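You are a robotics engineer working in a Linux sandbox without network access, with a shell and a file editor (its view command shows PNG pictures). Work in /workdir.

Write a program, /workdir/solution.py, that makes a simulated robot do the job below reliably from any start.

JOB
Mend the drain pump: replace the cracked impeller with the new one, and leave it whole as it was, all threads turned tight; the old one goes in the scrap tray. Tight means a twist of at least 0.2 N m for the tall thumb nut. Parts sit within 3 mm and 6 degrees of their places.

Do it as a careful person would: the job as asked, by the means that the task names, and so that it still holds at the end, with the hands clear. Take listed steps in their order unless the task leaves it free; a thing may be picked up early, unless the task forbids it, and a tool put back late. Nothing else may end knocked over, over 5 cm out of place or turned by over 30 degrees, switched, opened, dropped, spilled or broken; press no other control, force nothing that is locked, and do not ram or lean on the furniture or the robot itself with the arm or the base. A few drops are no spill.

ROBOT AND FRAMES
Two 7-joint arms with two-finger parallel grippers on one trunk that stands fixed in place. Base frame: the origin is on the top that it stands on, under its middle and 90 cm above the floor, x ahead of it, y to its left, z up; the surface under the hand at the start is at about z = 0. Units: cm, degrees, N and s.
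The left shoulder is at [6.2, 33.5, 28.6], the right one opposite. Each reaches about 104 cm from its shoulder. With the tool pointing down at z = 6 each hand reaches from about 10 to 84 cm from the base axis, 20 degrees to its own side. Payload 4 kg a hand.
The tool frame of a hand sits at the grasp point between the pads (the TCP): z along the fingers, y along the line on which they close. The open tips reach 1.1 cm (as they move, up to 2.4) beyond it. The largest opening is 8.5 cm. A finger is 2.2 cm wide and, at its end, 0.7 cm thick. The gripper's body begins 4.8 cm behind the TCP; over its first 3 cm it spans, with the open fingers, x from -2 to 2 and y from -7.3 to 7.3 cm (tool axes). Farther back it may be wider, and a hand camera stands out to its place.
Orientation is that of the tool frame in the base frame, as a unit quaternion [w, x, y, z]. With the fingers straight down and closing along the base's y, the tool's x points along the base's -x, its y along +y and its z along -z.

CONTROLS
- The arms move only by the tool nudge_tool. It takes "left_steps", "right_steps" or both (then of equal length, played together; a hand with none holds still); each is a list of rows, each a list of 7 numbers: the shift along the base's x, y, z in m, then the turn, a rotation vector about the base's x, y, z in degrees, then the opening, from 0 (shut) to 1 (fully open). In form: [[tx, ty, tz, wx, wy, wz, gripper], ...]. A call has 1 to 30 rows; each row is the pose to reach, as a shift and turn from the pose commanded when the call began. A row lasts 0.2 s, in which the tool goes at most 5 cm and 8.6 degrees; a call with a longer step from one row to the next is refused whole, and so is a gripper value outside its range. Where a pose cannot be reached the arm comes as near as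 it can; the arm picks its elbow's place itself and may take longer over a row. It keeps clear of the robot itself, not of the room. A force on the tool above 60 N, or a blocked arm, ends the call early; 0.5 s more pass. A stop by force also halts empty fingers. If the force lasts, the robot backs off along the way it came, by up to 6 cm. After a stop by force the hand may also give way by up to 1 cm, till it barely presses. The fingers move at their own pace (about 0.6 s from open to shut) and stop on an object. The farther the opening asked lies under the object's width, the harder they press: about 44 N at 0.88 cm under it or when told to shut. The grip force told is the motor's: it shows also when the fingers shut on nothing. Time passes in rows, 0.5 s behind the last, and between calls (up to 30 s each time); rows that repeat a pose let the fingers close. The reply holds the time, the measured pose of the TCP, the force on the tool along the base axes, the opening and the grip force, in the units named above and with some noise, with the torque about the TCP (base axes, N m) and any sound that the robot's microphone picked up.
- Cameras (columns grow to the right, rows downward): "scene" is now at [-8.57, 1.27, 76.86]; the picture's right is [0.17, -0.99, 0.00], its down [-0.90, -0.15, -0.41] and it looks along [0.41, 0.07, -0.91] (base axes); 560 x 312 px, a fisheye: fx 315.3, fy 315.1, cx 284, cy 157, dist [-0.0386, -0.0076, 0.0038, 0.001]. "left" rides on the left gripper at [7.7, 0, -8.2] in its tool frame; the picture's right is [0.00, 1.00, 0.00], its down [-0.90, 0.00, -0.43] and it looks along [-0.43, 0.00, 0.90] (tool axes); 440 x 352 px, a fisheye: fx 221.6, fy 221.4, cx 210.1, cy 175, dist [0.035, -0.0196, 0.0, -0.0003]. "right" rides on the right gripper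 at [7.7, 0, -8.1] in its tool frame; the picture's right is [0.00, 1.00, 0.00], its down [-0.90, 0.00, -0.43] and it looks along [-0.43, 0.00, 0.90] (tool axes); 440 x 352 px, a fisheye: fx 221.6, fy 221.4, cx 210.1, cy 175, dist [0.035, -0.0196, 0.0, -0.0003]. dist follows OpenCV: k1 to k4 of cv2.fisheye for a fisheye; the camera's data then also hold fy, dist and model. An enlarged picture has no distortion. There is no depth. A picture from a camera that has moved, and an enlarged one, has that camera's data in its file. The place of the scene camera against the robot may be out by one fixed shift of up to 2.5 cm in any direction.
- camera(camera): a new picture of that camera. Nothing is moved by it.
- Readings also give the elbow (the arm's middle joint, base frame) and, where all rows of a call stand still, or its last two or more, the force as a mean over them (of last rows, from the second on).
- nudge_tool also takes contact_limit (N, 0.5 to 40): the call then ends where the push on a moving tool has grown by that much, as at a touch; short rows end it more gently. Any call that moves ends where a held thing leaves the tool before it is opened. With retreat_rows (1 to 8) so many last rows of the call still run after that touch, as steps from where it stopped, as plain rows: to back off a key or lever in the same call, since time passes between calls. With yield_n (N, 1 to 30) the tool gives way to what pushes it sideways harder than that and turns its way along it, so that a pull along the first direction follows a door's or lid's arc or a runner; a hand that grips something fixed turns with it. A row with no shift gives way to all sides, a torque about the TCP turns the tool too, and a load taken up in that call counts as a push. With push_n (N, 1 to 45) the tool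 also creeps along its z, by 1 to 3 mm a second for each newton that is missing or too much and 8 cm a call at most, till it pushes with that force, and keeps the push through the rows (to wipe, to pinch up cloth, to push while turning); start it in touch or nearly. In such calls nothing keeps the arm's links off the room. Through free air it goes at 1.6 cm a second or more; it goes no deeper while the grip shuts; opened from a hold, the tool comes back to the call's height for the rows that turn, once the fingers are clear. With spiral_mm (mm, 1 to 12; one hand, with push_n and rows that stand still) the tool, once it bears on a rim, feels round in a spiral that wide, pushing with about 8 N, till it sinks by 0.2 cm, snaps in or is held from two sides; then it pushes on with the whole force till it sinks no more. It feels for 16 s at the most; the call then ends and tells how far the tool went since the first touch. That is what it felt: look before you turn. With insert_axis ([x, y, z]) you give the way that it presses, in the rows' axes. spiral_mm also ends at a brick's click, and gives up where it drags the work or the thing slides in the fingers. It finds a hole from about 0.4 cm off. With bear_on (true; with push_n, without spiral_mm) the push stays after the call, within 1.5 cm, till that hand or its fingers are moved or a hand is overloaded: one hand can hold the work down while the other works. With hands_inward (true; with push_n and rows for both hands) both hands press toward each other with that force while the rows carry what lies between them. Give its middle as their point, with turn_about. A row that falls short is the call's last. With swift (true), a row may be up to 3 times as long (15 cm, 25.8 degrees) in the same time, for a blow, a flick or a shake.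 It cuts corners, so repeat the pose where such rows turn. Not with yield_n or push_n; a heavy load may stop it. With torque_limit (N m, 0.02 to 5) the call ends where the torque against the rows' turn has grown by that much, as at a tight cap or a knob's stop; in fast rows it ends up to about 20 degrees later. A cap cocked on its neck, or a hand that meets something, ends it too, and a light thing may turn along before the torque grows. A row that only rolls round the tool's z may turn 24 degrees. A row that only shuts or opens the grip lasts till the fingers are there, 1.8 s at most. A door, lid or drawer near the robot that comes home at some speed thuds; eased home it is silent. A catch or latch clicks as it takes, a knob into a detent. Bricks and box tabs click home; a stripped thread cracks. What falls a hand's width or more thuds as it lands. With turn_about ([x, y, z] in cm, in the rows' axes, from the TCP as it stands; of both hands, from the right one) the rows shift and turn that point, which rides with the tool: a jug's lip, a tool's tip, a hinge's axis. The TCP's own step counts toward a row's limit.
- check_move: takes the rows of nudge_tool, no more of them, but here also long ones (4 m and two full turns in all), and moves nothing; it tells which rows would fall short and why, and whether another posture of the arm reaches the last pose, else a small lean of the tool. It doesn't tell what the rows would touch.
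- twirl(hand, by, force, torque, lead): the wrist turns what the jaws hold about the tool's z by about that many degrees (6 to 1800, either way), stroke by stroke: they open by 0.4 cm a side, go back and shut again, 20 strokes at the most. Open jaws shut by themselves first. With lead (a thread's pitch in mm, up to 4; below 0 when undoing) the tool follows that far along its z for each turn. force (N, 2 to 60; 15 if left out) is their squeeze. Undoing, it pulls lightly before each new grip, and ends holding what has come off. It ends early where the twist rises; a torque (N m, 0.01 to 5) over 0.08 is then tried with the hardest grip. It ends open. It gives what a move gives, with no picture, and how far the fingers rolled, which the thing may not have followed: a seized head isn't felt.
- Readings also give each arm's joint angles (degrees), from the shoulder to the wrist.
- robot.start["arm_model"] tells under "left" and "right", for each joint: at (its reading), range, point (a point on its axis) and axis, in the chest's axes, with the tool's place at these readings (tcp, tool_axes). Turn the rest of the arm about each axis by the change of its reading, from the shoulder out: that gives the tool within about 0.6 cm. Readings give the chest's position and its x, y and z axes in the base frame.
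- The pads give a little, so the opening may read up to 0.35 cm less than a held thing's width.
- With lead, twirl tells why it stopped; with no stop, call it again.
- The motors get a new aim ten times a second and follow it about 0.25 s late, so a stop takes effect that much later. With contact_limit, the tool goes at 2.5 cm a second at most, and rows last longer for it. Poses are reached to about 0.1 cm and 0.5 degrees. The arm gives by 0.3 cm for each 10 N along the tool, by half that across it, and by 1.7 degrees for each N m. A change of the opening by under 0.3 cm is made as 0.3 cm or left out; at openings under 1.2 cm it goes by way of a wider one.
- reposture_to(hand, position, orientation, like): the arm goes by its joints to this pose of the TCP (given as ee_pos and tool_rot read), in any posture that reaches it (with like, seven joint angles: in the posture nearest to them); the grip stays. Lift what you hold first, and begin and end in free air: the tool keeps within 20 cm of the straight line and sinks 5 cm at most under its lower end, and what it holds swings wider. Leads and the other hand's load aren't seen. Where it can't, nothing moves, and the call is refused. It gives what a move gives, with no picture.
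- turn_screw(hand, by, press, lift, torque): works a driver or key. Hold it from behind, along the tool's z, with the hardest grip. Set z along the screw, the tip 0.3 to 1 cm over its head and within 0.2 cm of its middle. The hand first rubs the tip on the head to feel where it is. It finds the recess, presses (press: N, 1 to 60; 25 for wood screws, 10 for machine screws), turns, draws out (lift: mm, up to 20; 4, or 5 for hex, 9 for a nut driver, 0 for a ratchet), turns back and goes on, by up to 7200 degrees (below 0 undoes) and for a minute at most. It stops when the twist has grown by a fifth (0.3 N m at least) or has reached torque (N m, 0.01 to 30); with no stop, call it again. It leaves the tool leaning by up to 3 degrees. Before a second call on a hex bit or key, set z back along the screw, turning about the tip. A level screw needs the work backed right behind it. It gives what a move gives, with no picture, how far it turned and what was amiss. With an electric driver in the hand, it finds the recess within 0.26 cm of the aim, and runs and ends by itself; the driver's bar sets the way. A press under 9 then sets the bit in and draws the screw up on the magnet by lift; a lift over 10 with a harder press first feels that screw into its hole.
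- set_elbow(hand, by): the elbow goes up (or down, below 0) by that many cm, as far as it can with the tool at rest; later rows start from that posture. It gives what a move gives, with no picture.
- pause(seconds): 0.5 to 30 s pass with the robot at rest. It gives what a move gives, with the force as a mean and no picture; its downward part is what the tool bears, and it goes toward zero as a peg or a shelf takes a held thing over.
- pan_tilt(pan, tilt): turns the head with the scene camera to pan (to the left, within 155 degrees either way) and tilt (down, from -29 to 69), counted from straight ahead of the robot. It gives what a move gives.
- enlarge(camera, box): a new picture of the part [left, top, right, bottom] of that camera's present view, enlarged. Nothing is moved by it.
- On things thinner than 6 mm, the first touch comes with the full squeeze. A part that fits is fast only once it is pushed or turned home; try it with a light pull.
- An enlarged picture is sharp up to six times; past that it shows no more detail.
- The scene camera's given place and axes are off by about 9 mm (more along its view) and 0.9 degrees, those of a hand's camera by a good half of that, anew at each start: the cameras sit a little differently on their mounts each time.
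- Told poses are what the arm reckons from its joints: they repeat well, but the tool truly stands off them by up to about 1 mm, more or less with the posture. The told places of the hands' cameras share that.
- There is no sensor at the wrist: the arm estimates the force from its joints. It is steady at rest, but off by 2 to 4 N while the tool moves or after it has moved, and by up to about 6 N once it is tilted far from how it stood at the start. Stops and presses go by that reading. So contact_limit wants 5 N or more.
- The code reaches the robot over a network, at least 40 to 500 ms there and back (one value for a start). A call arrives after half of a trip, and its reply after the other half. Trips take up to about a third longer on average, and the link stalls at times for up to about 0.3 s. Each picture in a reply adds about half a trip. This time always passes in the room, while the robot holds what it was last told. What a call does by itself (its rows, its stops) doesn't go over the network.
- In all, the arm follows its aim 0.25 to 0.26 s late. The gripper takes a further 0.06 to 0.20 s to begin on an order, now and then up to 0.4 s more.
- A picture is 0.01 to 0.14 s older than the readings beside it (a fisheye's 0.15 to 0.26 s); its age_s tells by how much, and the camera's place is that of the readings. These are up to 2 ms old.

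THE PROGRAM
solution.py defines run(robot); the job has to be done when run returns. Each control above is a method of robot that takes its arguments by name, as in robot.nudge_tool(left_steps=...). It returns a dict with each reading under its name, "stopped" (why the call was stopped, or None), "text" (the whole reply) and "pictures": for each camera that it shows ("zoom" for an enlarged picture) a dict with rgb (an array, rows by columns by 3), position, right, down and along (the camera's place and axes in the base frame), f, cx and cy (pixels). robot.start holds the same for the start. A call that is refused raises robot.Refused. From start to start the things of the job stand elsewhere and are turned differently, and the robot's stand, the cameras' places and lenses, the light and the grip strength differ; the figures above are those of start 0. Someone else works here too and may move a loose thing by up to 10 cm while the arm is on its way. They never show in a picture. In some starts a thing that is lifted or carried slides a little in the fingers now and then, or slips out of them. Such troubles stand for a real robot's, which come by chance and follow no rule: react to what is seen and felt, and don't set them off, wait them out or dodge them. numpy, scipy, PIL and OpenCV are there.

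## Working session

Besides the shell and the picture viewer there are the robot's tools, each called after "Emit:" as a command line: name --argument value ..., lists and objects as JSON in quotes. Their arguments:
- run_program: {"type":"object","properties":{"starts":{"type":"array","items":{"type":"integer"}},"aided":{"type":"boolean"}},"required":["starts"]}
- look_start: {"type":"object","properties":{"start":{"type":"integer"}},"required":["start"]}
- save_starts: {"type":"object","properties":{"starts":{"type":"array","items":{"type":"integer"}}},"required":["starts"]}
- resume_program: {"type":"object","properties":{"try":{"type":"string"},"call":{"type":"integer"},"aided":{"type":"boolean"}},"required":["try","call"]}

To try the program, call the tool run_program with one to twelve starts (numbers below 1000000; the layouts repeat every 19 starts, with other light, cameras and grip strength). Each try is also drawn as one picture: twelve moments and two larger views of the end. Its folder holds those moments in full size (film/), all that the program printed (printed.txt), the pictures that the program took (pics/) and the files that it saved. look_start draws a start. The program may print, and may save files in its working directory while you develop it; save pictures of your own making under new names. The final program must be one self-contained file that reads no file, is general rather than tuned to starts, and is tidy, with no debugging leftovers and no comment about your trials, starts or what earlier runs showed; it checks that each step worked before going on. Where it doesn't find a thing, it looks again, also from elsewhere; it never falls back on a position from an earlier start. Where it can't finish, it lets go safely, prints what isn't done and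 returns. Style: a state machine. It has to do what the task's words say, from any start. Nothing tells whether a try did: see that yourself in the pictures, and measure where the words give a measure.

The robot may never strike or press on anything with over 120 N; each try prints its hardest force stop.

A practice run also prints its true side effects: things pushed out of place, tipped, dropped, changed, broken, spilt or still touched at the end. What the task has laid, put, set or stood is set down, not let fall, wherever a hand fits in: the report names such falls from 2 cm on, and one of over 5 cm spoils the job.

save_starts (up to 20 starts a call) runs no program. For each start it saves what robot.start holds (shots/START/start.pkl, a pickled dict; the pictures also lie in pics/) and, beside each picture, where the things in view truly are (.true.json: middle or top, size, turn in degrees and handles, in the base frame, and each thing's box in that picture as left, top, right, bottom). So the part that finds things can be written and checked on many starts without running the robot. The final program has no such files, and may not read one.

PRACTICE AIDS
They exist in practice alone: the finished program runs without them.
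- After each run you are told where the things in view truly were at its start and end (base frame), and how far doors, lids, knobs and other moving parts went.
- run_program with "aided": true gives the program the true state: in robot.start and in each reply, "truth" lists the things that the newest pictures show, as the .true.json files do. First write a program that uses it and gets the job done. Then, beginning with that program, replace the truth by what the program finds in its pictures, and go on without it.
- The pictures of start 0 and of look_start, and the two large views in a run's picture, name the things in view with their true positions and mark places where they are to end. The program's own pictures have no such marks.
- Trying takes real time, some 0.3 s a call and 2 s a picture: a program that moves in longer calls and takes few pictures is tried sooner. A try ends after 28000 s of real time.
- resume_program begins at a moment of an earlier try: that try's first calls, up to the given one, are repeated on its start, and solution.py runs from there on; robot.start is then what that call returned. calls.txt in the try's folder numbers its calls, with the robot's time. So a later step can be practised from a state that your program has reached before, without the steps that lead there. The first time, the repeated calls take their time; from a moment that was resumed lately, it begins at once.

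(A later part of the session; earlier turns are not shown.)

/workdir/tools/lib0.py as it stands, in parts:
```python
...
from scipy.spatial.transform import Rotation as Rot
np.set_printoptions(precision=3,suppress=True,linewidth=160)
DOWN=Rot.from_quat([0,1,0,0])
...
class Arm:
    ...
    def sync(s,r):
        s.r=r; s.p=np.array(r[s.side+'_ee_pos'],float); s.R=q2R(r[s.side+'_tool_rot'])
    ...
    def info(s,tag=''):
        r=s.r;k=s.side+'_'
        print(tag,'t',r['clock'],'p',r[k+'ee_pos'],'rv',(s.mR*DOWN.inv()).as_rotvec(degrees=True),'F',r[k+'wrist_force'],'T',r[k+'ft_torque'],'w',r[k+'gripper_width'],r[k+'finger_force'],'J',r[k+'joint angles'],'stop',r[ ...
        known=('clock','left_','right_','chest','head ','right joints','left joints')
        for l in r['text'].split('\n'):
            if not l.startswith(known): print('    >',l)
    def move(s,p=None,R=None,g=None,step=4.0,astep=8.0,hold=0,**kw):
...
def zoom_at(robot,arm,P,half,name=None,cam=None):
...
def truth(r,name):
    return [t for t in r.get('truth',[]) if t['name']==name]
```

Emit:
run_program --starts '[1,2,3,5,6,10,14,17]' --aided true

```text
start 1: the program ran to its end; ended at 17 s after 16 calls; force stops 0; side effects: none; picture: runs/005_start1/film.png
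truly, at the start (base frame, cm): pump motor middle [28.5, 11.0, 5.4], turned -90.0 degrees; new impeller middle [26.5, -20.0, 1.8], turned -90.0 degrees; pump housing middle [28.6, 11.0, 10.4], turned -90.0 degrees; shaft cap middle [28.5, 11.0, 9.9], turned -90.0 degrees; tall thumb nut middle [33.9, 11.0, 9.9], turned -90.0 degrees; tall thumb nut middle [26.2, 15.9, 9.9], turned -90.0 degrees; tall thumb nut middle [26.2, 6.1, 9.9], turned -90.0 degrees; cracked impeller middle [28.5, 11.0, 8.2], turned -90.0 degrees; scrap top [23.5, 30.0, 1.3], turned -90.0 degrees; starch trigger middle [40.4, 60.3, 18.1], turned to -0.0 degrees (shut 0.0, open 20.0); stain remover trigger middle [56.5, 59.7, 18.1], turned to -0.0 degrees (shut 0.0, open 20.0); starch spray bottle middle [43.9, 61.0, 11.6], turned -170.0 degrees; stain remover spray bottle middle [59.9, 60.9, 11.6], turned -160.0 degrees; leaflet middle [54.0, -12.8, 13.7], turned -90.0 degrees; clothes brush middle [26.0, 61.0, 1.8], turned -176.0 degrees; iron plug middle [67.8, -5.0, 17.2], turned -90.0 degrees
truly, at the end (base frame, cm): pump motor middle [28.5, 11.0, 5.4], turned -90.0 degrees; new impeller middle [26.5, -20.0, 1.8], turned -90.0 degrees; pump housing middle [28.6, 11.0, 10.4], turned -90.0 degrees; tall thumb nut middle [33.9, 11.0, 9.9], turned -90.0 degrees; tall thumb nut middle [26.2, 15.9, 9.9], turned -90.0 degrees; tall thumb nut middle [26.2, 6.1, 9.9], turned -90.0 degrees; scrap top [23.5, 30.0, 1.3], turned -90.0 degrees; starch trigger middle [40.4, 60.3, 18.1], turned to -0.0 degrees (shut 0.0, open 20.0); stain remover trigger middle [56.5, 59.7, 18.1], turned to -0.0 degrees (shut 0.0, open 20.0); starch spray bottle middle [43.9, 61.0, 11.6], turned -170.0 degrees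; stain remover spray bottle middle [59.9, 60.9, 11.6], turned -160.0 degrees; leaflet middle [54.0, -12.8, 13.7], turned -90.0 degrees; steamer switch middle [50.0, -35.7, 5.6], turned to -0.0 degrees (shut 0.0, open 50.0); lint roller middle [22.0, -45.0, 2.6], turned -85.0 degrees; garment steamer middle [47.1, -45.4, 11.8], turned -90.0 degrees; blue project board middle [29.5, 11.0, 0.5], turned -90.0 degrees
truly, parts that move: starch trigger turns from 0 (shut) to 20 (open) degrees: -0 at the start, -0 to -0 on the way, -0 at the end; stain remover trigger turns from 0 (shut) to 20 (open) degrees: -0 at the start, -0 to -0 on the way, -0 at the end; steamer lid turns from 0 (shut) to 95 (open) degrees: -0 at the start, -0 to -0 on the way, -0 at the end; steamer switch turns from 0 (shut) to 50 (open) degrees: -0 at the start, -0 to -0 on the way, -0 at the end
wall 1798254454.117783
 t 2.3 p [31.98, 2.02, 29.99] rv [-0.115 -0.115  0.   ] F [0.6, 0.0, 1.7] T [0.05, 0.15, -0.08] w 8.51 0.0 J [52.0, 18.2, -1.9, 85.9, 0.8, 75.9, 126.0] stop None
 t 4.2 p [28.48, 11.06, 21.01] rv [0. 0. 0.] F [-2.0, 2.2, 1.6] T [-0.33, -0.31, 0.03] w 8.51 0.1 J [61.2, 29.9, -2.6, 84.8, 1.5, 65.3, 115.9] stop None
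 t 7.3 p [28.51, 10.99, 24.05] rv [ -0.127  -0.127 -90.   ] F [-0.8, 1.1, 1.0] T [-0.23, 0.01, -0.06] w 8.51 0.1 J [100.0, 41.1, 69.0, 83.2, -38.2, 81.8, 59.4] stop None
 t 10.7 p [28.47, 11.04, 21.02] rv [   0.36    -0.36  -179.885] F [-0.5, 0.7, 3.0] T [-0.23, -0.05, 0.07] w 8.51 0.0 J [104.2, 55.0, 88.3, 86.6, -54.8, 90.4, -17.8] stop None
 t 16.5 p [26.47, -20.0, 9.02] rv [  0.127   0.127 -89.838] F [1.9, 1.6, 2.0] T [-0.33, 0.3, -0.08] w 8.51 0.1 J [53.9, 17.2, 26.9, 141.3, -19.1, 24.5, 79.5] stop None
wall 1798254480.7836149

start 2: the program ran to its end; ended at 20 s after 16 calls; force stops 0; side effects: none; picture: runs/005_start2/film.png
truly, at the start (base frame, cm): pump motor middle [28.5, 11.0, 5.4], turned -90.0 degrees; new impeller middle [26.5, -20.0, 1.8], turned -90.0 degrees; pump housing middle [28.6, 11.0, 10.4], turned -90.0 degrees; shaft cap middle [28.5, 11.0, 9.9], turned -90.0 degrees; tall thumb nut middle [33.9, 11.0, 9.9], turned -90.0 degrees; tall thumb nut middle [26.2, 15.9, 9.9], turned -90.0 degrees; tall thumb nut middle [26.2, 6.1, 9.9], turned -90.0 degrees; scrap top [23.5, 30.0, 1.3], turned -90.0 degrees; starch trigger middle [40.4, 60.3, 18.1], turned to -0.0 degrees (shut 0.0, open 20.0); stain remover trigger middle [56.5, 59.7, 18.1], turned to -0.0 degrees (shut 0.0, open 20.0); starch spray bottle middle [43.9, 61.0, 11.6], turned -170.0 degrees; stain remover spray bottle middle [59.9, 60.9, 11.6], turned -160.0 degrees; leaflet middle [54.0, -12.8, 13.7], turned -90.0 degrees; clothes brush middle [26.0, 61.0, 1.8], turned -176.0 degrees; iron plug middle [67.8, -5.0, 17.2], turned -90.0 degrees; blue project board middle [29.5, 11.0, 0.5], turned -90.0 degrees
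truly, at the end (base frame, cm): pump motor middle [28.5, 11.0, 5.4], turned -90.0 degrees; new impeller middle [26.5, -20.0, 1.8], turned -90.0 degrees; pump housing middle [28.6, 11.0, 10.4], turned -90.0 degrees; tall thumb nut middle [33.9, 11.0, 9.9], turned -90.0 degrees; tall thumb nut middle [26.2, 15.9, 9.9], turned -90.0 degrees; tall thumb nut middle [26.2, 6.1, 9.9], turned -90.0 degrees; scrap top [23.5, 30.0, 1.3], turned -90.0 degrees; starch trigger middle [40.4, 60.3, 18.1], turned to -0.0 degrees (shut 0.0, open 20.0); stain remover trigger middle [56.5, 59.7, 18.1], turned to -0.0 degrees (shut 0.0, open 20.0); starch spray bottle middle [43.9, 61.0, 11.6], turned -170.0 degrees; stain remover spray bottle middle [59.9, 60.9, 11.6], turned -160.0 degrees; leaflet middle [54.0, -12.8, 13.7], turned -90.0 degrees; lint roller middle [22.0, -45.0, 2.6], turned -85.0 degrees; garment steamer middle [47.1, -45.4, 11.8], turned -90.0 degrees; blue project board middle [29.5, 11.0, 0.5], turned -90.0 degrees; clothes brush middle [26.0, 61.0, 1.8], turned -176.0 degrees
truly, parts that move: starch trigger turns from 0 (shut) to 20 (open) degrees: -0 at the start, -0 to -0 on the way, -0 at the end; stain remover trigger turns from 0 (shut) to 20 (open) degrees: -0 at the start, -0 to -0 on the way, -0 at the end; steamer lid turns from 0 (shut) to 95 (open) degrees: -0 at the start, -0 to -0 on the way, -0 at the end
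wall 1798254395.6220767
 t 2.8 p [31.96, 1.96, 29.96] rv [-0.115 -0.115  0.   ] F [0.2, 1.3, -1.9] T [-0.14, -0.09, -0.03] w 8.52 0.2 J [51.0, 18.2, -3.1, 85.9, 1.1, 76.0, 125.7] stop None
 t 5.0 p [28.52, 11.03, 21.01] rv [0. 0. 0.] F [-0.8, 0.8, -2.2] T [-0.12, -0.27, 0.03] w 8.52 0.0 J [60.6, 29.9, -3.4, 84.9, 1.9, 65.2, 115.6] stop None
 t 8.5 p [28.54, 11.0, 24.01] rv [  0.127  -0.127 -90.   ] F [0.1, 0.5, -1.5] T [-0.22, -0.04, 0.01] w 8.52 0.1 J [99.7, 40.3, 67.5, 83.4, -37.2, 80.8, 58.6] stop None
 t 12.1 p [28.43, 11.01, 21.04] rv [   0.359   -0.18  -179.656] F [-0.8, 1.1, -1.4] T [-0.06, 0.0, 0.0] w 8.52 0.2 J [104.2, 54.4, 87.5, 86.7, -54.2, 89.8, -18.0] stop None
 t 19.6 p [26.5, -20.02, 9.01] rv [  0.      0.127 -90.162] F [1.6, 1.3, -1.6] T [-0.23, 0.21, 0.01] w 8.52 0.0 J [52.8, 17.2, 25.8, 141.2, -18.6, 24.3, 79.0] stop None
wall 1798254433.3485806

start 3: the program ran to its end; ended at 18 s after 16 calls; force stops 0; side effects: none; picture: runs/005_start3/film.png
truly, at the start (base frame, cm): pump motor middle [33.5, 11.0, 5.4], turned -90.0 degrees; new impeller middle [31.5, -20.0, 1.8], turned -90.0 degrees; pump housing middle [33.6, 11.0, 10.4], turned -90.0 degrees; tall thumb nut middle [38.9, 11.0, 9.9], turned -90.0 degrees; tall thumb nut middle [31.2, 15.9, 9.9], turned -90.0 degrees; tall thumb nut middle [31.2, 6.1, 9.9], turned -90.0 degrees; scrap top [28.5, 30.0, 1.3], turned -90.0 degrees; starch trigger middle [45.4, 60.3, 18.1], turned to -0.0 degrees (shut 0.0, open 20.0); stain remover trigger middle [61.5, 59.7, 18.1], turned to -0.0 degrees (shut 0.0, open 20.0); starch spray bottle middle [48.9, 61.0, 11.6], turned -170.0 degrees; iron heat dial middle [62.5, 28.5, 7.9], turned to 0.0 degrees (shut 0.0,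 open 270.0); leaflet middle [59.0, -12.8, 13.7], turned -90.0 degrees; stain remover spray bottle middle [64.9, 60.9, 11.6], turned -160.0 degrees; blue project board middle [34.5, 11.0, 0.5], turned -90.0 degrees; iron middle [62.5, 30.0, 7.6], turned -90.0 degrees; clothes brush middle [31.0, 61.0, 1.8], turned -176.0 degrees
truly, at the end (base frame, cm): pump motor middle [33.5, 11.0, 5.4], turned -90.0 degrees; new impeller middle [31.5, -20.0, 1.8], turned -90.0 degrees; pump housing middle [33.6, 11.0, 10.4], turned -90.0 degrees; tall thumb nut middle [38.9, 11.0, 9.9], turned -90.0 degrees; tall thumb nut middle [31.2, 15.9, 9.9], turned -90.0 degrees; tall thumb nut middle [31.2, 6.1, 9.9], turned -90.0 degrees; scrap top [28.5, 30.0, 1.3], turned -90.0 degrees; starch trigger middle [45.4, 60.3, 18.1], turned to -0.0 degrees (shut 0.0, open 20.0); leaflet middle [59.0, -12.8, 13.7], turned -90.0 degrees; starch spray bottle middle [48.9, 61.0, 11.6], turned -170.0 degrees; lint roller middle [27.0, -45.0, 2.6], turned -85.0 degrees; garment steamer middle [52.1, -45.4, 11.8], turned -90.0 degrees; blue project board middle [34.5, 11.0, 0.5], turned -90.0 degrees; steamer lid middle [55.0, -41.7, 15.5], turned to -0.0 degrees (shut 0.0, open 95.0); iron heat dial middle [62.5, 28.5, 7.9], turned to 0.0 degrees (shut 0.0, open 270.0); stain remover spray bottle middle [64.9, 60.9, 11.6], turned -160.0 degrees
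truly, parts that move: starch trigger turns from 0 (shut) to 20 (open) degrees: -0 at the start, -0 to -0 on the way, -0 at the end; stain remover trigger turns from 0 (shut) to 20 (open) degrees: -0 at the start, -0 to -0 on the way, -0 at the end; iron heat dial turns from 0 (shut) to 270 (open) degrees: 0 at the start, 0 to 0 on the way, 0 at the end; steamer lid turns from 0 (shut) to 95 (open) degrees: -0 at the start, -0 to -0 on the way, -0 at the end
wall 1798254449.2138317
 t 2.9 p [31.94, 2.0, 29.93] rv [ 0.     0.115 -0.115] F [0.6, 0.7, -1.2] T [0.0, 0.03, 0.05] w 8.53 0.1 J [50.9, 18.3, -3.3, 85.9, 1.0, 75.9, 125.7] stop None
 t 4.8 p [33.53, 11.03, 20.96] rv [ 0.     0.    -0.115] F [1.2, -0.4, -0.6] T [0.1, 0.13, 0.08] w 8.53 0.1 J [56.2, 33.0, -2.8, 79.4, 1.6, 67.6, 120.8] stop None
 t 8.2 p [33.46, 10.95, 23.99] rv [ -0.127   0.127 -90.   ] F [-0.2, -0.2, -0.2] T [0.02, -0.06, -0.08] w 8.53 0.1 J [92.1, 43.8, 67.9, 77.9, -40.2, 84.2, 63.4] stop None
 t 11.6 p [33.51, 10.95, 21.0] rv [   0.       0.36  -179.885] F [-0.5, -0.6, -0.6] T [0.04, -0.23, 0.12] w 8.53 0.2 J [96.3, 56.8, 87.5, 81.6, -57.0, 92.4, -14.6] stop None
 t 17.5 p [31.47, -19.98, 9.02] rv [ -0.127  -0.254 -90.081] F [0.7, -0.6, -2.0] T [0.15, 0.03, 0.05] w 8.53 0.0 J [45.4, 20.8, 23.2, 133.8, -16.8, 27.9, 81.2] stop None
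wall 1798254475.6793196

start 5: the program ran to its end; ended at 21 s after 16 calls; force stops 0; side effects: none; picture: runs/005_start5/film.png
truly, at the start (base frame, cm): pump motor middle [28.5, 11.0, 5.4], turned -90.0 degrees; new impeller middle [26.5, -20.0, 1.8], turned -90.0 degrees; pump housing middle [28.6, 11.0, 10.4], turned -90.0 degrees; shaft cap middle [28.5, 11.0, 9.9], turned -90.0 degrees; tall thumb nut middle [33.9, 11.0, 9.9], turned -90.0 degrees; tall thumb nut middle [26.2, 15.9, 9.9], turned -90.0 degrees; tall thumb nut middle [26.2, 6.1, 9.9], turned -90.0 degrees; cracked impeller middle [28.5, 11.0, 8.2], turned -90.0 degrees; scrap top [23.5, 30.0, 1.3], turned -90.0 degrees; starch trigger middle [40.4, 60.3, 18.1], turned to -0.0 degrees (shut 0.0, open 20.0); leaflet middle [54.0, -12.8, 13.7], turned -90.0 degrees; blue project board middle [29.5, 11.0, 0.5], turned -90.0 degrees; iron heat dial middle [57.5, 28.5, 7.9], turned to 0.0 degrees (shut 0.0, open 270.0); stain remover trigger middle [56.5, 59.7, 18.1], turned to -0.0 degrees (shut 0.0, open 20.0); starch spray bottle middle [43.9, 61.0, 11.6], turned -170.0 degrees; iron cord middle [62.2, 1.9, 3.4]
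truly, at the end (base frame, cm): pump motor middle [28.5, 11.0, 5.4], turned -90.0 degrees; new impeller middle [26.5, -20.0, 1.8], turned -90.0 degrees; pump housing middle [28.6, 11.0, 10.4], turned -90.0 degrees; tall thumb nut middle [33.9, 11.0, 9.9], turned -90.0 degrees; tall thumb nut middle [26.2, 15.9, 9.9], turned -90.0 degrees; tall thumb nut middle [26.2, 6.1, 9.9], turned -90.0 degrees; scrap top [23.5, 30.0, 1.3], turned -90.0 degrees; leaflet middle [54.0, -12.8, 13.7], turned -90.0 degrees; starch trigger middle [40.4, 60.3, 18.1], turned to -0.0 degrees (shut 0.0, open 20.0); lint roller middle [22.0, -45.0, 2.6], turned -85.0 degrees; iron heat dial middle [57.5, 28.5, 7.9], turned to 0.0 degrees (shut 0.0, open 270.0); garment steamer middle [47.1, -45.4, 11.8], turned -90.0 degrees; stain remover trigger middle [56.5, 59.7, 18.1], turned to -0.0 degrees (shut 0.0, open 20.0); blue project board middle [29.5, 11.0, 0.5], turned -90.0 degrees; starch spray bottle middle [43.9, 61.0, 11.6], turned -170.0 degrees; iron middle [57.5, 30.0, 7.6], turned -90.0 degrees
truly, parts that move: starch trigger turns from 0 (shut) to 20 (open) degrees: -0 at the start, -0 to -0 on the way, -0 at the end; iron heat dial turns from 0 (shut) to 270 (open) degrees: 0 at the start, 0 to 0 on the way, 0 at the end; stain remover trigger turns from 0 (shut) to 20 (open) degrees: -0 at the start, -0 to -0 on the way, -0 at the end; steamer lid turns from 0 (shut) to 95 (open) degrees: -0 at the start, -0 to -0 on the way, -0 at the end
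wall 1798254395.2931595
 t 3.3 p [32.01, 2.0, 29.95] rv [ 0.    -0.115 -0.115] F [-0.6, 0.2, 0.9] T [0.11, -0.21, -0.03] w 8.52 0.1 J [51.5, 18.2, -2.5, 85.9, 0.9, 75.8, 125.8] stop None
 t 5.8 p [28.47, 11.02, 20.96] rv [ 0.     0.    -0.115] F [-1.1, -0.5, 0.2] T [0.07, -0.31, 0.0] w 8.52 0.1 J [61.0, 29.9, -2.9, 85.0, 1.6, 65.2, 115.8] stop None
 t 9.8 p [28.53, 11.04, 24.01] rv [  0.      0.    -89.838] F [-1.0, 0.2, -1.4] T [0.06, -0.19, -0.06] w 8.52 0.1 J [99.8, 40.7, 68.2, 83.2, -37.8, 81.3, 59.2] stop None
 t 14.1 p [28.48, 11.01, 20.99] rv [  0.36   0.18 180.  ] F [-0.2, 0.3, 2.5] T [0.0, -0.09, 0.11] w 8.52 0.0 J [103.8, 54.7, 87.7, 86.5, -54.6, 90.4, -17.9] stop None
 t 20.9 p [26.48, -19.95, 9.03] rv [  0.     -0.127 -90.162] F [-0.5, 1.1, -0.5] T [-0.1, -0.1, 0.04] w 8.52 0.1 J [53.8, 17.2, 26.4, 141.2, -18.4, 24.4, 78.3] stop None
wall 1798254435.5835135

start 6: the program ran to its end; ended at 20 s after 16 calls; force stops 0; side effects: none; picture: runs/005_start6/film.png
truly, at the start (base frame, cm): pump motor middle [28.2, 11.5, 5.4], turned -90.0 degrees; new impeller middle [26.0, -19.5, 1.8], turned -90.0 degrees; pump housing middle [28.3, 11.5, 10.4], turned -90.0 degrees; tall thumb nut middle [33.6, 11.5, 9.9], turned -90.0 degrees; tall thumb nut middle [26.0, 16.4, 9.9], turned -90.0 degrees; tall thumb nut middle [25.9, 6.6, 9.9], turned -90.0 degrees; scrap top [23.3, 30.5, 1.3], turned -90.0 degrees; starch trigger middle [40.4, 60.3, 18.1], turned to -0.0 degrees (shut 0.0, open 20.0); leaflet middle [54.0, -12.8, 13.7], turned -90.0 degrees; stain remover trigger middle [56.5, 59.7, 18.1], turned to -0.0 degrees (shut 0.0, open 20.0); starch spray bottle middle [43.9, 61.0, 11.6], turned -170.0 degrees; iron plug middle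 [67.8, -5.0, 17.2], turned -90.0 degrees; blue project board middle [29.2, 11.5, 0.5], turned -90.0 degrees; iron cord middle [62.2, 1.9, 3.4]; clothes brush middle [26.0, 61.0, 1.8], turned -176.0 degrees; stain remover spray bottle middle [59.9, 60.9, 11.6], turned -160.0 degrees
truly, at the end (base frame, cm): pump motor middle [28.2, 11.5, 5.4], turned -90.0 degrees; new impeller middle [26.0, -19.5, 1.8], turned -90.0 degrees; pump housing middle [28.3, 11.5, 10.4], turned -90.0 degrees; tall thumb nut middle [33.6, 11.5, 9.9], turned -90.0 degrees; tall thumb nut middle [26.0, 16.4, 9.9], turned -90.0 degrees; tall thumb nut middle [25.9, 6.6, 9.9], turned -90.0 degrees; scrap top [23.3, 30.5, 1.3], turned -90.0 degrees; starch trigger middle [40.4, 60.3, 18.1], turned to -0.0 degrees (shut 0.0, open 20.0); leaflet middle [54.0, -12.8, 13.7], turned -90.0 degrees; lint roller middle [22.0, -45.0, 2.6], turned -85.0 degrees; stain remover trigger middle [56.5, 59.7, 18.1], turned to -0.0 degrees (shut 0.0, open 20.0); starch spray bottle middle [43.9, 61.0, 11.6], turned -170.0 degrees; blue project board middle [29.2, 11.5, 0.5], turned -90.0 degrees; garment steamer middle [47.1, -45.4, 11.8], turned -90.0 degrees; clothes brush middle [26.0, 61.0, 1.8], turned -176.0 degrees; stain remover spray bottle middle [59.9, 60.9, 11.6], turned -160.0 degrees
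truly, parts that move: starch trigger turns from 0 (shut) to 20 (open) degrees: -0 at the start, -0 to -0 on the way, -0 at the end; stain remover trigger turns from 0 (shut) to 20 (open) degrees: -0 at the start, -0 to -0 on the way, -0 at the end; iron heat dial turns from 0 (shut) to 270 (open) degrees: 0 at the start, 0 to 0 on the way, 0 at the end; steamer lid turns from 0 (shut) to 95 (open) degrees: -0 at the start, -0 to -0 on the way, -0 at the end
wall 1798254396.21485
 t 3.0 p [31.95, 2.03, 30.01] rv [-0.115 -0.115 -0.229] F [1.1, -2.0, 1.0] T [0.38, 0.0, 0.08] w 8.5 0.1 J [47.2, 18.5, -8.6, 85.6, 2.9, 76.1, 123.7] stop None
 t 5.4 p [28.18, 11.57, 20.98] rv [ 0.     0.    -0.229] F [0.0, -1.1, 0.6] T [0.14, -0.19, 0.13] w 8.5 0.0 J [56.9, 30.8, -10.4, 83.9, 5.8, 65.8, 111.6] stop None
 t 9.1 p [28.27, 11.51, 23.97] rv [  0.127   0.127 -90.081] F [-0.2, -1.3, -0.2] T [0.41, -0.14, -0.06] w 8.5 0.0 J [98.1, 38.6, 62.8, 82.8, -34.5, 79.2, 55.6] stop None
 t 13.2 p [28.23, 11.55, 20.97] rv [   0.18    0.36 -179.77] F [0.7, -1.1, 0.1] T [0.16, 0.16, 0.02] w 8.5 0.0 J [103.9, 52.1, 83.6, 86.3, -52.0, 87.1, -20.6] stop None
 t 19.8 p [26.01, -19.45, 8.96] rv [ -0.127   0.    -89.838] F [1.9, -0.9, 1.1] T [0.15, 0.2, 0.09] w 8.5 0.1 J [51.2, 17.0, 21.3, 141.1, -15.1, 24.0, 73.2] stop None
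wall 1798254433.7363634

start 10: the program ran to its end; ended at 18 s after 16 calls; force stops 0; side effects: none; picture: runs/005_start10/film.png
truly, at the start (base frame, cm): pump motor middle [32.2, 16.5, 5.4], turned -91.0 degrees; new impeller middle [29.9, -14.5, 1.8], turned -91.0 degrees; pump housing middle [32.2, 16.5, 10.4], turned -91.0 degrees; tall thumb nut middle [37.6, 16.4, 9.9], turned -91.0 degrees; tall thumb nut middle [29.9, 21.4, 9.9], turned -91.0 degrees; tall thumb nut middle [29.8, 11.6, 9.9], turned -91.0 degrees; scrap top [27.3, 35.5, 1.3], turned -91.0 degrees; starch trigger middle [45.4, 65.3, 18.1], turned to -0.0 degrees (shut 0.0, open 20.0); starch spray bottle middle [48.9, 66.0, 11.6], turned -170.0 degrees; stain remover trigger middle [61.5, 64.7, 18.1], turned to -0.0 degrees (shut 0.0, open 20.0); leaflet middle [59.0, -7.8, 13.7], turned -90.0 degrees; scrap tray middle [27.3, 35.5, 2.3], turned -91.0 degrees; iron heat dial middle [62.5, 33.5, 7.9], turned to 0.0 degrees (shut 0.0, open 270.0); clothes brush middle [31.0, 66.0, 1.8], turned -176.0 degrees; blue project board middle [33.2, 16.4, 0.5], turned -91.0 degrees; stain remover spray bottle middle [64.9, 65.9, 11.6], turned -160.0 degrees
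truly, at the end (base frame, cm): pump motor middle [32.2, 16.5, 5.4], turned -91.0 degrees; new impeller middle [29.9, -14.5, 1.8], turned -91.0 degrees; pump housing middle [32.2, 16.5, 10.4], turned -91.0 degrees; tall thumb nut middle [37.6, 16.4, 9.9], turned -91.0 degrees; tall thumb nut middle [29.9, 21.4, 9.9], turned -91.0 degrees; tall thumb nut middle [29.8, 11.6, 9.9], turned -91.0 degrees; scrap top [27.3, 35.5, 1.3], turned -91.0 degrees; starch trigger middle [45.4, 65.3, 18.1], turned to -0.0 degrees (shut 0.0, open 20.0); starch spray bottle middle [48.9, 66.0, 11.6], turned -170.0 degrees; leaflet middle [59.0, -7.8, 13.7], turned -90.0 degrees; lint roller middle [27.0, -40.0, 2.6], turned -85.0 degrees; blue project board middle [33.2, 16.4, 0.5], turned -91.0 degrees; scrap tray middle [27.3, 35.5, 2.3], turned -91.0 degrees; garment steamer middle [52.1, -40.4, 11.8], turned -90.0 degrees; iron heat dial middle [62.5, 33.5, 7.9], turned to 0.0 degrees (shut 0.0, open 270.0); clothes brush middle [31.0, 66.0, 1.8], turned -176.0 degrees
truly, parts that move: starch trigger turns from 0 (shut) to 20 (open) degrees: -0 at the start, -0 to -0 on the way, -0 at the end; stain remover trigger turns from 0 (shut) to 20 (open) degrees: -0 at the start, -0 to -0 on the way, -0 at the end; iron heat dial turns from 0 (shut) to 270 (open) degrees: 0 at the start, 0 to 0 on the way, 0 at the end
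wall 1798254397.545987
 t 2.6 p [31.96, 1.96, 29.93] rv [ 0.    -0.229 -0.115] F [1.6, 0.4, 0.6] T [-0.03, 0.07, -0.01] w 8.53 0.2 J [51.8, 18.1, -2.2, 86.1, 0.8, 75.8, 125.9] stop None
 t 4.9 p [32.14, 16.48, 20.96] rv [ 0.     0.    -0.115] F [2.2, -0.8, -0.5] T [-0.1, 0.27, -0.06] w 8.53 0.1 J [61.0, 38.3, -1.9, 69.7, 1.3, 72.0, 117.0] stop None
 t 8.1 p [32.21, 16.49, 23.99] rv [  0.      0.    -89.838] F [0.6, -0.9, -0.1] T [0.03, -0.09, 0.02] w 8.53 0.0 J [91.6, 48.8, 67.6, 67.7, -44.1, 89.1, 57.4] stop None
 t 11.7 p [32.16, 16.5, 21.02] rv [   0.18    0.36 -179.77] F [2.3, 1.1, 1.8] T [-0.33, 0.17, 0.08] w 8.53 0.0 J [95.5, 58.8, 84.5, 71.5, -58.9, 94.8, -23.9] stop None
 t 17.9 p [29.92, -14.54, 9.01] rv [  0.127  -0.127 -89.838] F [1.3, 0.5, 2.0] T [-0.13, 0.08, 0.09] w 8.53 0.0 J [53.1, 21.9, 19.8, 131.2, -15.1, 28.8, 68.8] stop None
wall 1798254430.8034503

start 14: the program ran to its end; ended at 18 s after 16 calls; force stops 0; side effects: none; picture: runs/005_start14/film.png
truly, at the start (base frame, cm): pump motor middle [28.5, 16.0, 5.4], turned -90.0 degrees; new impeller middle [26.5, -15.0, 1.8], turned -90.0 degrees; pump housing middle [28.6, 16.0, 10.4], turned -90.0 degrees; shaft cap middle [28.5, 16.0, 9.9], turned -90.0 degrees; tall thumb nut middle [33.9, 16.0, 9.9], turned -90.0 degrees; tall thumb nut middle [26.2, 20.9, 9.9], turned -90.0 degrees; tall thumb nut middle [26.2, 11.1, 9.9], turned -90.0 degrees; cracked impeller middle [28.5, 16.0, 8.2], turned -90.0 degrees; scrap top [23.5, 35.0, 1.3], turned -90.0 degrees; starch trigger middle [40.4, 65.3, 18.1], turned to -0.0 degrees (shut 0.0, open 20.0); stain remover trigger middle [56.5, 64.7, 18.1], turned to -0.0 degrees (shut 0.0, open 20.0); starch spray bottle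 middle [43.9, 66.0, 11.6], turned -170.0 degrees; stain remover spray bottle middle [59.9, 65.9, 11.6], turned -160.0 degrees; leaflet middle [54.0, -7.8, 13.7], turned -90.0 degrees; clothes brush middle [26.0, 66.0, 1.8], turned -176.0 degrees; iron plug middle [67.8, 0.0, 17.2], turned -90.0 degrees
truly, at the end (base frame, cm): pump motor middle [28.5, 16.0, 5.4], turned -90.0 degrees; new impeller middle [26.5, -15.0, 1.8], turned -90.0 degrees; pump housing middle [28.6, 16.0, 10.4], turned -90.0 degrees; tall thumb nut middle [33.9, 16.0, 9.9], turned -90.0 degrees; tall thumb nut middle [26.2, 20.9, 9.9], turned -90.0 degrees; tall thumb nut middle [26.2, 11.1, 9.9], turned -90.0 degrees; scrap top [23.5, 35.0, 1.3], turned -90.0 degrees; starch trigger middle [40.4, 65.3, 18.1], turned to -0.0 degrees (shut 0.0, open 20.0); stain remover trigger middle [56.5, 64.7, 18.1], turned to -0.0 degrees (shut 0.0, open 20.0); starch spray bottle middle [43.9, 66.0, 11.6], turned -170.0 degrees; stain remover spray bottle middle [59.9, 65.9, 11.6], turned -160.0 degrees; leaflet middle [54.0, -7.8, 13.7], turned -90.0 degrees; lint roller middle [22.0, -40.0, 2.6], turned -85.0 degrees; garment steamer middle [47.1, -40.4, 11.8], turned -90.0 degrees; blue project board middle [29.5, 16.0, 0.5], turned -90.0 degrees; clothes brush middle [26.0, 66.0, 1.8], turned -176.0 degrees
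truly, parts that move: starch trigger turns from 0 (shut) to 20 (open) degrees: -0 at the start, -0 to -0 on the way, -0 at the end; stain remover trigger turns from 0 (shut) to 20 (open) degrees: -0 at the start, -0 to -0 on the way, -0 at the end; iron heat dial turns from 0 (shut) to 270 (open) degrees: 0 at the start, 0 to 0 on the way, 0 at the end; steamer lid turns from 0 (shut) to 95 (open) degrees: -0 at the start, -0 to -0 on the way, -0 at the end
wall 1798254450.0627785
 t 2.8 p [31.97, 2.0, 30.01] rv [ 0.    -0.115  0.   ] F [-0.7, 0.7, 1.6] T [0.12, 0.09, 0.1] w 8.53 0.0 J [52.5, 18.1, -1.1, 85.9, 0.4, 75.9, 126.4] stop None
 t 5.1 p [28.5, 15.97, 20.97] rv [0. 0. 0.] F [-1.1, -0.5, 1.5] T [0.32, -0.03, 0.21] w 8.53 0.1 J [64.0, 35.5, -2.1, 74.8, 1.3, 69.7, 113.8] stop None
 t 8.2 p [28.46, 16.02, 23.98] rv [  0.127   0.127 -90.162] F [-1.5, -1.4, 1.1] T [0.4, -0.07, 0.2] w 8.53 0.1 J [97.5, 46.6, 68.5, 73.1, -42.6, 86.8, 55.5] stop None
 t 11.8 p [28.5, 16.02, 20.98] rv [   0.36     0.    -179.885] F [-1.1, -0.3, 1.0] T [0.27, -0.08, -0.02] w 8.53 0.0 J [101.4, 58.1, 86.3, 76.6, -58.1, 93.8, -24.5] stop None
 t 17.6 p [26.46, -15.03, 9.02] rv [  0.   0. -90.] F [-0.9, -1.8, 0.6] T [0.36, 0.04, 0.29] w 8.53 0.0 J [58.5, 19.5, 21.8, 136.1, -16.1, 26.6, 66.6] stop None
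wall 1798254478.6845593

start 17: the program ran to its end; ended at 17 s after 16 calls; force stops 0; side effects: none; picture: runs/005_start17/film.png
truly, at the start (base frame, cm): pump motor middle [27.0, 11.5, 5.4], turned -91.0 degrees; new impeller middle [24.4, -19.5, 1.8], turned -91.0 degrees; pump housing middle [27.1, 11.5, 10.4], turned -91.0 degrees; shaft cap middle [27.0, 11.5, 9.9], turned -91.0 degrees; tall thumb nut middle [32.4, 11.4, 9.9], turned -91.0 degrees; tall thumb nut middle [24.8, 16.4, 9.9], turned -91.0 degrees; tall thumb nut middle [24.6, 6.6, 9.9], turned -91.0 degrees; cracked impeller middle [27.0, 11.5, 8.2], turned -91.0 degrees; scrap top [22.3, 30.5, 1.3], turned -91.0 degrees; starch trigger middle [40.4, 60.3, 18.1], turned to -0.0 degrees (shut 0.0, open 20.0); stain remover trigger middle [56.5, 59.7, 18.1], turned to -0.0 degrees (shut 0.0, open 20.0); blue project board middle [28.0, 11.4, 0.5], turned -91.0 degrees; starch spray bottle middle [43.9, 61.0, 11.6], turned -170.0 degrees; leaflet middle [54.0, -12.8, 13.7], turned -90.0 degrees; iron heat dial middle [57.5, 28.5, 7.9], turned to 0.0 degrees (shut 0.0, open 270.0); iron plug middle [67.8, -5.0, 17.2], turned -90.0 degrees
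truly, at the end (base frame, cm): pump motor middle [27.0, 11.5, 5.4], turned -91.0 degrees; new impeller middle [24.4, -19.5, 1.8], turned -91.0 degrees; pump housing middle [27.1, 11.5, 10.4], turned -91.0 degrees; tall thumb nut middle [32.4, 11.4, 9.9], turned -91.0 degrees; tall thumb nut middle [24.8, 16.4, 9.9], turned -91.0 degrees; tall thumb nut middle [24.6, 6.6, 9.9], turned -91.0 degrees; scrap top [22.3, 30.5, 1.3], turned -91.0 degrees; starch trigger middle [40.4, 60.3, 18.1], turned to -0.0 degrees (shut 0.0, open 20.0); stain remover trigger middle [56.5, 59.7, 18.1], turned to -0.0 degrees (shut 0.0, open 20.0); leaflet middle [54.0, -12.8, 13.7], turned -90.0 degrees; lint roller middle [22.0, -45.0, 2.6], turned -85.0 degrees; starch spray bottle middle [43.9, 61.0, 11.6], turned -170.0 degrees; blue project board middle [28.0, 11.4, 0.5], turned -91.0 degrees; garment steamer middle [47.1, -45.4, 11.8], turned -90.0 degrees; iron heat dial middle [57.5, 28.5, 7.9], turned to 0.0 degrees (shut 0.0, open 270.0); stain remover spray bottle middle [59.9, 60.9, 11.6], turned -160.0 degrees
truly, parts that move: starch trigger turns from 0 (shut) to 20 (open) degrees: -0 at the start, -0 to -0 on the way, -0 at the end; stain remover trigger turns from 0 (shut) to 20 (open) degrees: -0 at the start, -0 to -0 on the way, -0 at the end; iron heat dial turns from 0 (shut) to 270 (open) degrees: 0 at the start, 0 to 0 on the way, 0 at the end; steamer lid turns from 0 (shut) to 95 (open) degrees: -0 at the start, -0 to -0 on the way, -0 at the end
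wall 1798254449.1479464
 t 2.5 p [31.95, 2.0, 30.04] rv [ 0.    -0.115  0.   ] F [-0.1, 1.7, 0.0] T [-0.17, 0.13, -0.11] w 8.52 0.2 J [53.0, 18.1, -0.4, 85.9, 0.1, 75.9, 126.6] stop None
 t 4.5 p [26.99, 11.57, 20.99] rv [0. 0. 0.] F [0.1, -0.8, -0.6] T [0.0, 0.12, 0.04] w 8.52 0.1 J [63.6, 29.6, -1.6, 85.3, 0.9, 65.1, 114.7] stop None
 t 7.5 p [26.99, 11.5, 24.02] rv [ -0.127   0.255 -90.   ] F [-0.1, 0.1, 0.8] T [-0.08, 0.09, -0.17] w 8.52 0.0 J [102.2, 41.1, 69.7, 83.8, -38.7, 81.8, 58.2] stop None
 t 10.9 p [27.03, 11.51, 21.02] rv [ -0.     -0.18  179.885] F [0.1, -0.2, 0.9] T [-0.05, 0.17, -0.02] w 8.52 0.1 J [106.1, 54.7, 88.2, 87.2, -54.7, 90.1, -19.5] stop None
 t 16.8 p [24.37, -19.52, 8.98] rv [ -0.127  -0.127 -90.   ] F [0.4, -0.5, 0.4] T [-0.04, 0.15, 0.04] w 8.52 0.1 J [57.7, 16.1, 26.3, 143.5, -17.9, 23.1, 74.3] stop None
wall 1798254475.5957053
```

```bash
cd /workdir; grep wall runs/*/printed.txt
```

```text
runs/005_start1/printed.txt:wall 1798254454.117783
runs/005_start1/printed.txt:wall 1798254480.7836149
runs/005_start10/printed.txt:wall 1798254397.545987
runs/005_start10/printed.txt:wall 1798254430.8034503
runs/005_start14/printed.txt:wall 1798254450.0627785
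runs/005_start14/printed.txt:wall 1798254478.6845593
runs/005_start17/printed.txt:wall 1798254449.1479464
runs/005_start17/printed.txt:wall 1798254475.5957053
runs/005_start2/printed.txt:wall 1798254395.6220767
runs/005_start2/printed.txt:wall 1798254433.3485806
runs/005_start3/printed.txt:wall 1798254449.2138317
runs/005_start3/printed.txt:wall 1798254475.6793196
runs/005_start5/printed.txt:wall 1798254395.2931595
runs/005_start5/printed.txt:wall 1798254435.5835135
runs/005_start6/printed.txt:wall 1798254396.21485
runs/005_start6/printed.txt:wall 1798254433.7363634
```

```bash
cd /workdir; cat runs/005_start1/calls.txt | tr '\n' ';'; python3 - <<'E'
s=open('tools/lib0.py').read()
s=s.replace("np.set_printoptions","""import builtins,time
_log=open('log.txt','a')
def print(*a): builtins.print(*a,file=_log,flush=True)
np.set_printoptions""")
s+='''
def tr(r,*names):
    for t in r.get('truth',[]):
        if any(n in t['name'] for n in names): print('      ',t['name'],t.get('centre'),t.get('yaw'),t.get('tilt'))
def roll(a,deg,g=None,pre=None,**kw):
    return a.move(R=Rot.from_euler('z',deg,degrees=True)*a.R,astep=23.9,**kw)
def rows(a,rs,**kw):
    """rs: list of (dx,dy,dz cm, yaw deg, g) relative to the commanded pose"""
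    r=a.robot.nudge_tool(**{a.side+'_steps':[[float(x/100),float(y/100),float(z/100),0.,0.,float(w),float(g)] for x,y,z,w,g in rs]},**kw)
    a.r=r; a.g=rs[-1][4]
    if r['stopped'] or 'push_n' in kw: a.sync(r)
    else: a.p=a.p+np.array(rs[-1][:3]); a.R=Rot.from_euler('z',rs[-1][3],degrees=True)*a.R
    return r
'''
open('tools/lib0.py','w').write(s)
E
cat > tools/e4.py <<'E'
def run(robot):
    a=Arm(robot,'right')
    r=robot.start
    C=np.array(truth(r,'pump motor')[0]['centre'])*[1,1,0]
    nuts=[np.array(t['centre'])*[1,1,0] for t in truth(r,'tall thumb nut')]
    N=nuts[0]
    a.move(N+[0,0,20],DOWN,g=0.42)
    roll(a,-135); roll(a,-135); a.info('rolled')
    a.move(N+[0,0,13.3],step=2); a.info('down')
    OPEN=0.40; SHUT=0.15
    for k in range(9):
        t0=time.time()
        rows(a,[(0,0,0,0,SHUT)]+[(0,0,0,23.5*i,SHUT) for i in range(1,15)]); a.info(f'stroke {k}')
        r=robot.pause(seconds=0.5); a.r=r; a.info('  pause'); tr(r,'nut','motor')
        rows(a,[(0,0,0.15,0,SHUT),(0,0,0.3,0,SHUT),(0,0,0.3,0,SHUT),(0,0,0.3,0,SHUT)]); a.info('  pull'); 
        r=zoom_at(robot,a,a.mp-[0,0,3.5],50,f's{k}'); tr(r,'nut','motor')
        z=[t for t in truth(r,'tall thumb nut') if np.hypot(*(np.array(t['centre'])-N)[:2])<1][0]['centre'][2]
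        print('wall',time.time()-t0)
        if z-9.9>(k+1)*0.0914+0.15: print('off'); break
        rows(a,[(0,0,-0.21,0,SHUT),(0,0,-0.21,0,OPEN)]+[(0,0,-0.21,-23.5*i,OPEN) for i in range(1,15)]); a.info('  back')
    for j in range(4):
        a.move(a.p+[0,0,0.3],hold=2); a.info('up')
        r=zoom_at(robot,a,a.mp-[0,0,3.5],50,f'u{j}'); tr(r,'nut','motor')
E
cat tools/lib0.py tools/e4.py > solution.py
```

```text
1 1.1 s pan_tilt;2 1.2 s camera;3 2.3 s nudge_tool;4 2.4 s camera;5 4.2 s nudge_tool;6 4.3 s enlarge;7 6.2 s nudge_tool;8 7.3 s nudge_tool;9 7.4 s enlarge;10 9.6 s nudge_tool;11 10.7 s nudge_tool;12 10.8 s enlarge;13 12.6 s nudge_tool;14 14.9 s nudge_tool;15 16.5 s nudge_tool;16 16.6 s enlarge;
```

Emit:
run_program --starts '[0]' --aided true

```text
start 0: the program ran to its end; ended at 106 s after 46 calls; force stops 0; side effects: dp nut0 is still touched; picture: runs/006_start0/film.png
truly, at the start (base frame, cm): pump motor middle [28.5, 11.0, 5.4], turned -90.0 degrees; new impeller middle [26.5, -20.0, 1.8], turned -90.0 degrees; pump housing middle [28.6, 11.0, 10.4], turned -90.0 degrees; shaft cap middle [28.5, 11.0, 9.9], turned -90.0 degrees; tall thumb nut middle [33.9, 11.0, 9.9], turned -90.0 degrees; tall thumb nut middle [26.2, 15.9, 9.9], turned -90.0 degrees; tall thumb nut middle [26.2, 6.1, 9.9], turned -90.0 degrees; cracked impeller middle [28.5, 11.0, 8.2], turned -90.0 degrees; scrap top [23.5, 30.0, 1.3], turned -90.0 degrees; starch trigger middle [40.4, 60.3, 18.1], turned to -0.0 degrees (shut 0.0, open 20.0); stain remover trigger middle [56.5, 59.7, 18.1], turned to -0.0 degrees (shut 0.0, open 20.0); starch spray bottle middle [43.9, 61.0, 11.6], turned -170.0 degrees; iron heat dial middle [57.5, 28.5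, 7.9], turned to 0.0 degrees (shut 0.0, open 270.0); stain remover spray bottle middle [59.9, 60.9, 11.6], turned -160.0 degrees; leaflet middle [54.0, -12.8, 13.7], turned -90.0 degrees; blue project board middle [29.5, 11.0, 0.5], turned -90.0 degrees
truly, at the end (base frame, cm): pump motor middle [28.5, 11.0, 5.4], turned -90.0 degrees; new impeller middle [26.5, -20.0, 1.8], turned -90.0 degrees; pump housing middle [28.6, 11.0, 10.4], turned -90.0 degrees; tall thumb nut middle [33.9, 10.9, 11.9], turned 52.0 degrees; tall thumb nut middle [26.2, 15.9, 9.9], turned -90.0 degrees; tall thumb nut middle [26.2, 6.1, 9.9], turned -90.0 degrees; scrap top [23.5, 30.0, 1.3], turned -90.0 degrees; blue project board middle [29.5, 11.0, 0.5], turned -90.0 degrees; starch trigger middle [40.4, 60.3, 18.1], turned to -0.0 degrees (shut 0.0, open 20.0); starch spray bottle middle [43.9, 61.0, 11.6], turned -170.0 degrees; scrap tray middle [23.5, 30.0, 2.3], turned -90.0 degrees; iron heat dial middle [57.5, 28.5, 7.9], turned to 0.0 degrees (shut 0.0, open 270.0); stain remover spray bottle middle [59.9, 60.9, 11.6], turned -160.0 degrees; leaflet middle [54.0, -12.8, 13.7], turned -90.0 degrees; iron cord middle [62.2, 1.9, 3.4]; iron middle [57.5, 30.0, 7.6], turned -90.0 degrees
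truly, parts that move: starch trigger turns from 0 (shut) to 20 (open) degrees: -0 at the start, -0 to -0 on the way, -0 at the end; stain remover trigger turns from 0 (shut) to 20 (open) degrees: -0 at the start, -0 to -0 on the way, -0 at the end; iron heat dial turns from 0 (shut) to 270 (open) degrees: 0 at the start, 0 to 0 on the way, 0 at the end
```

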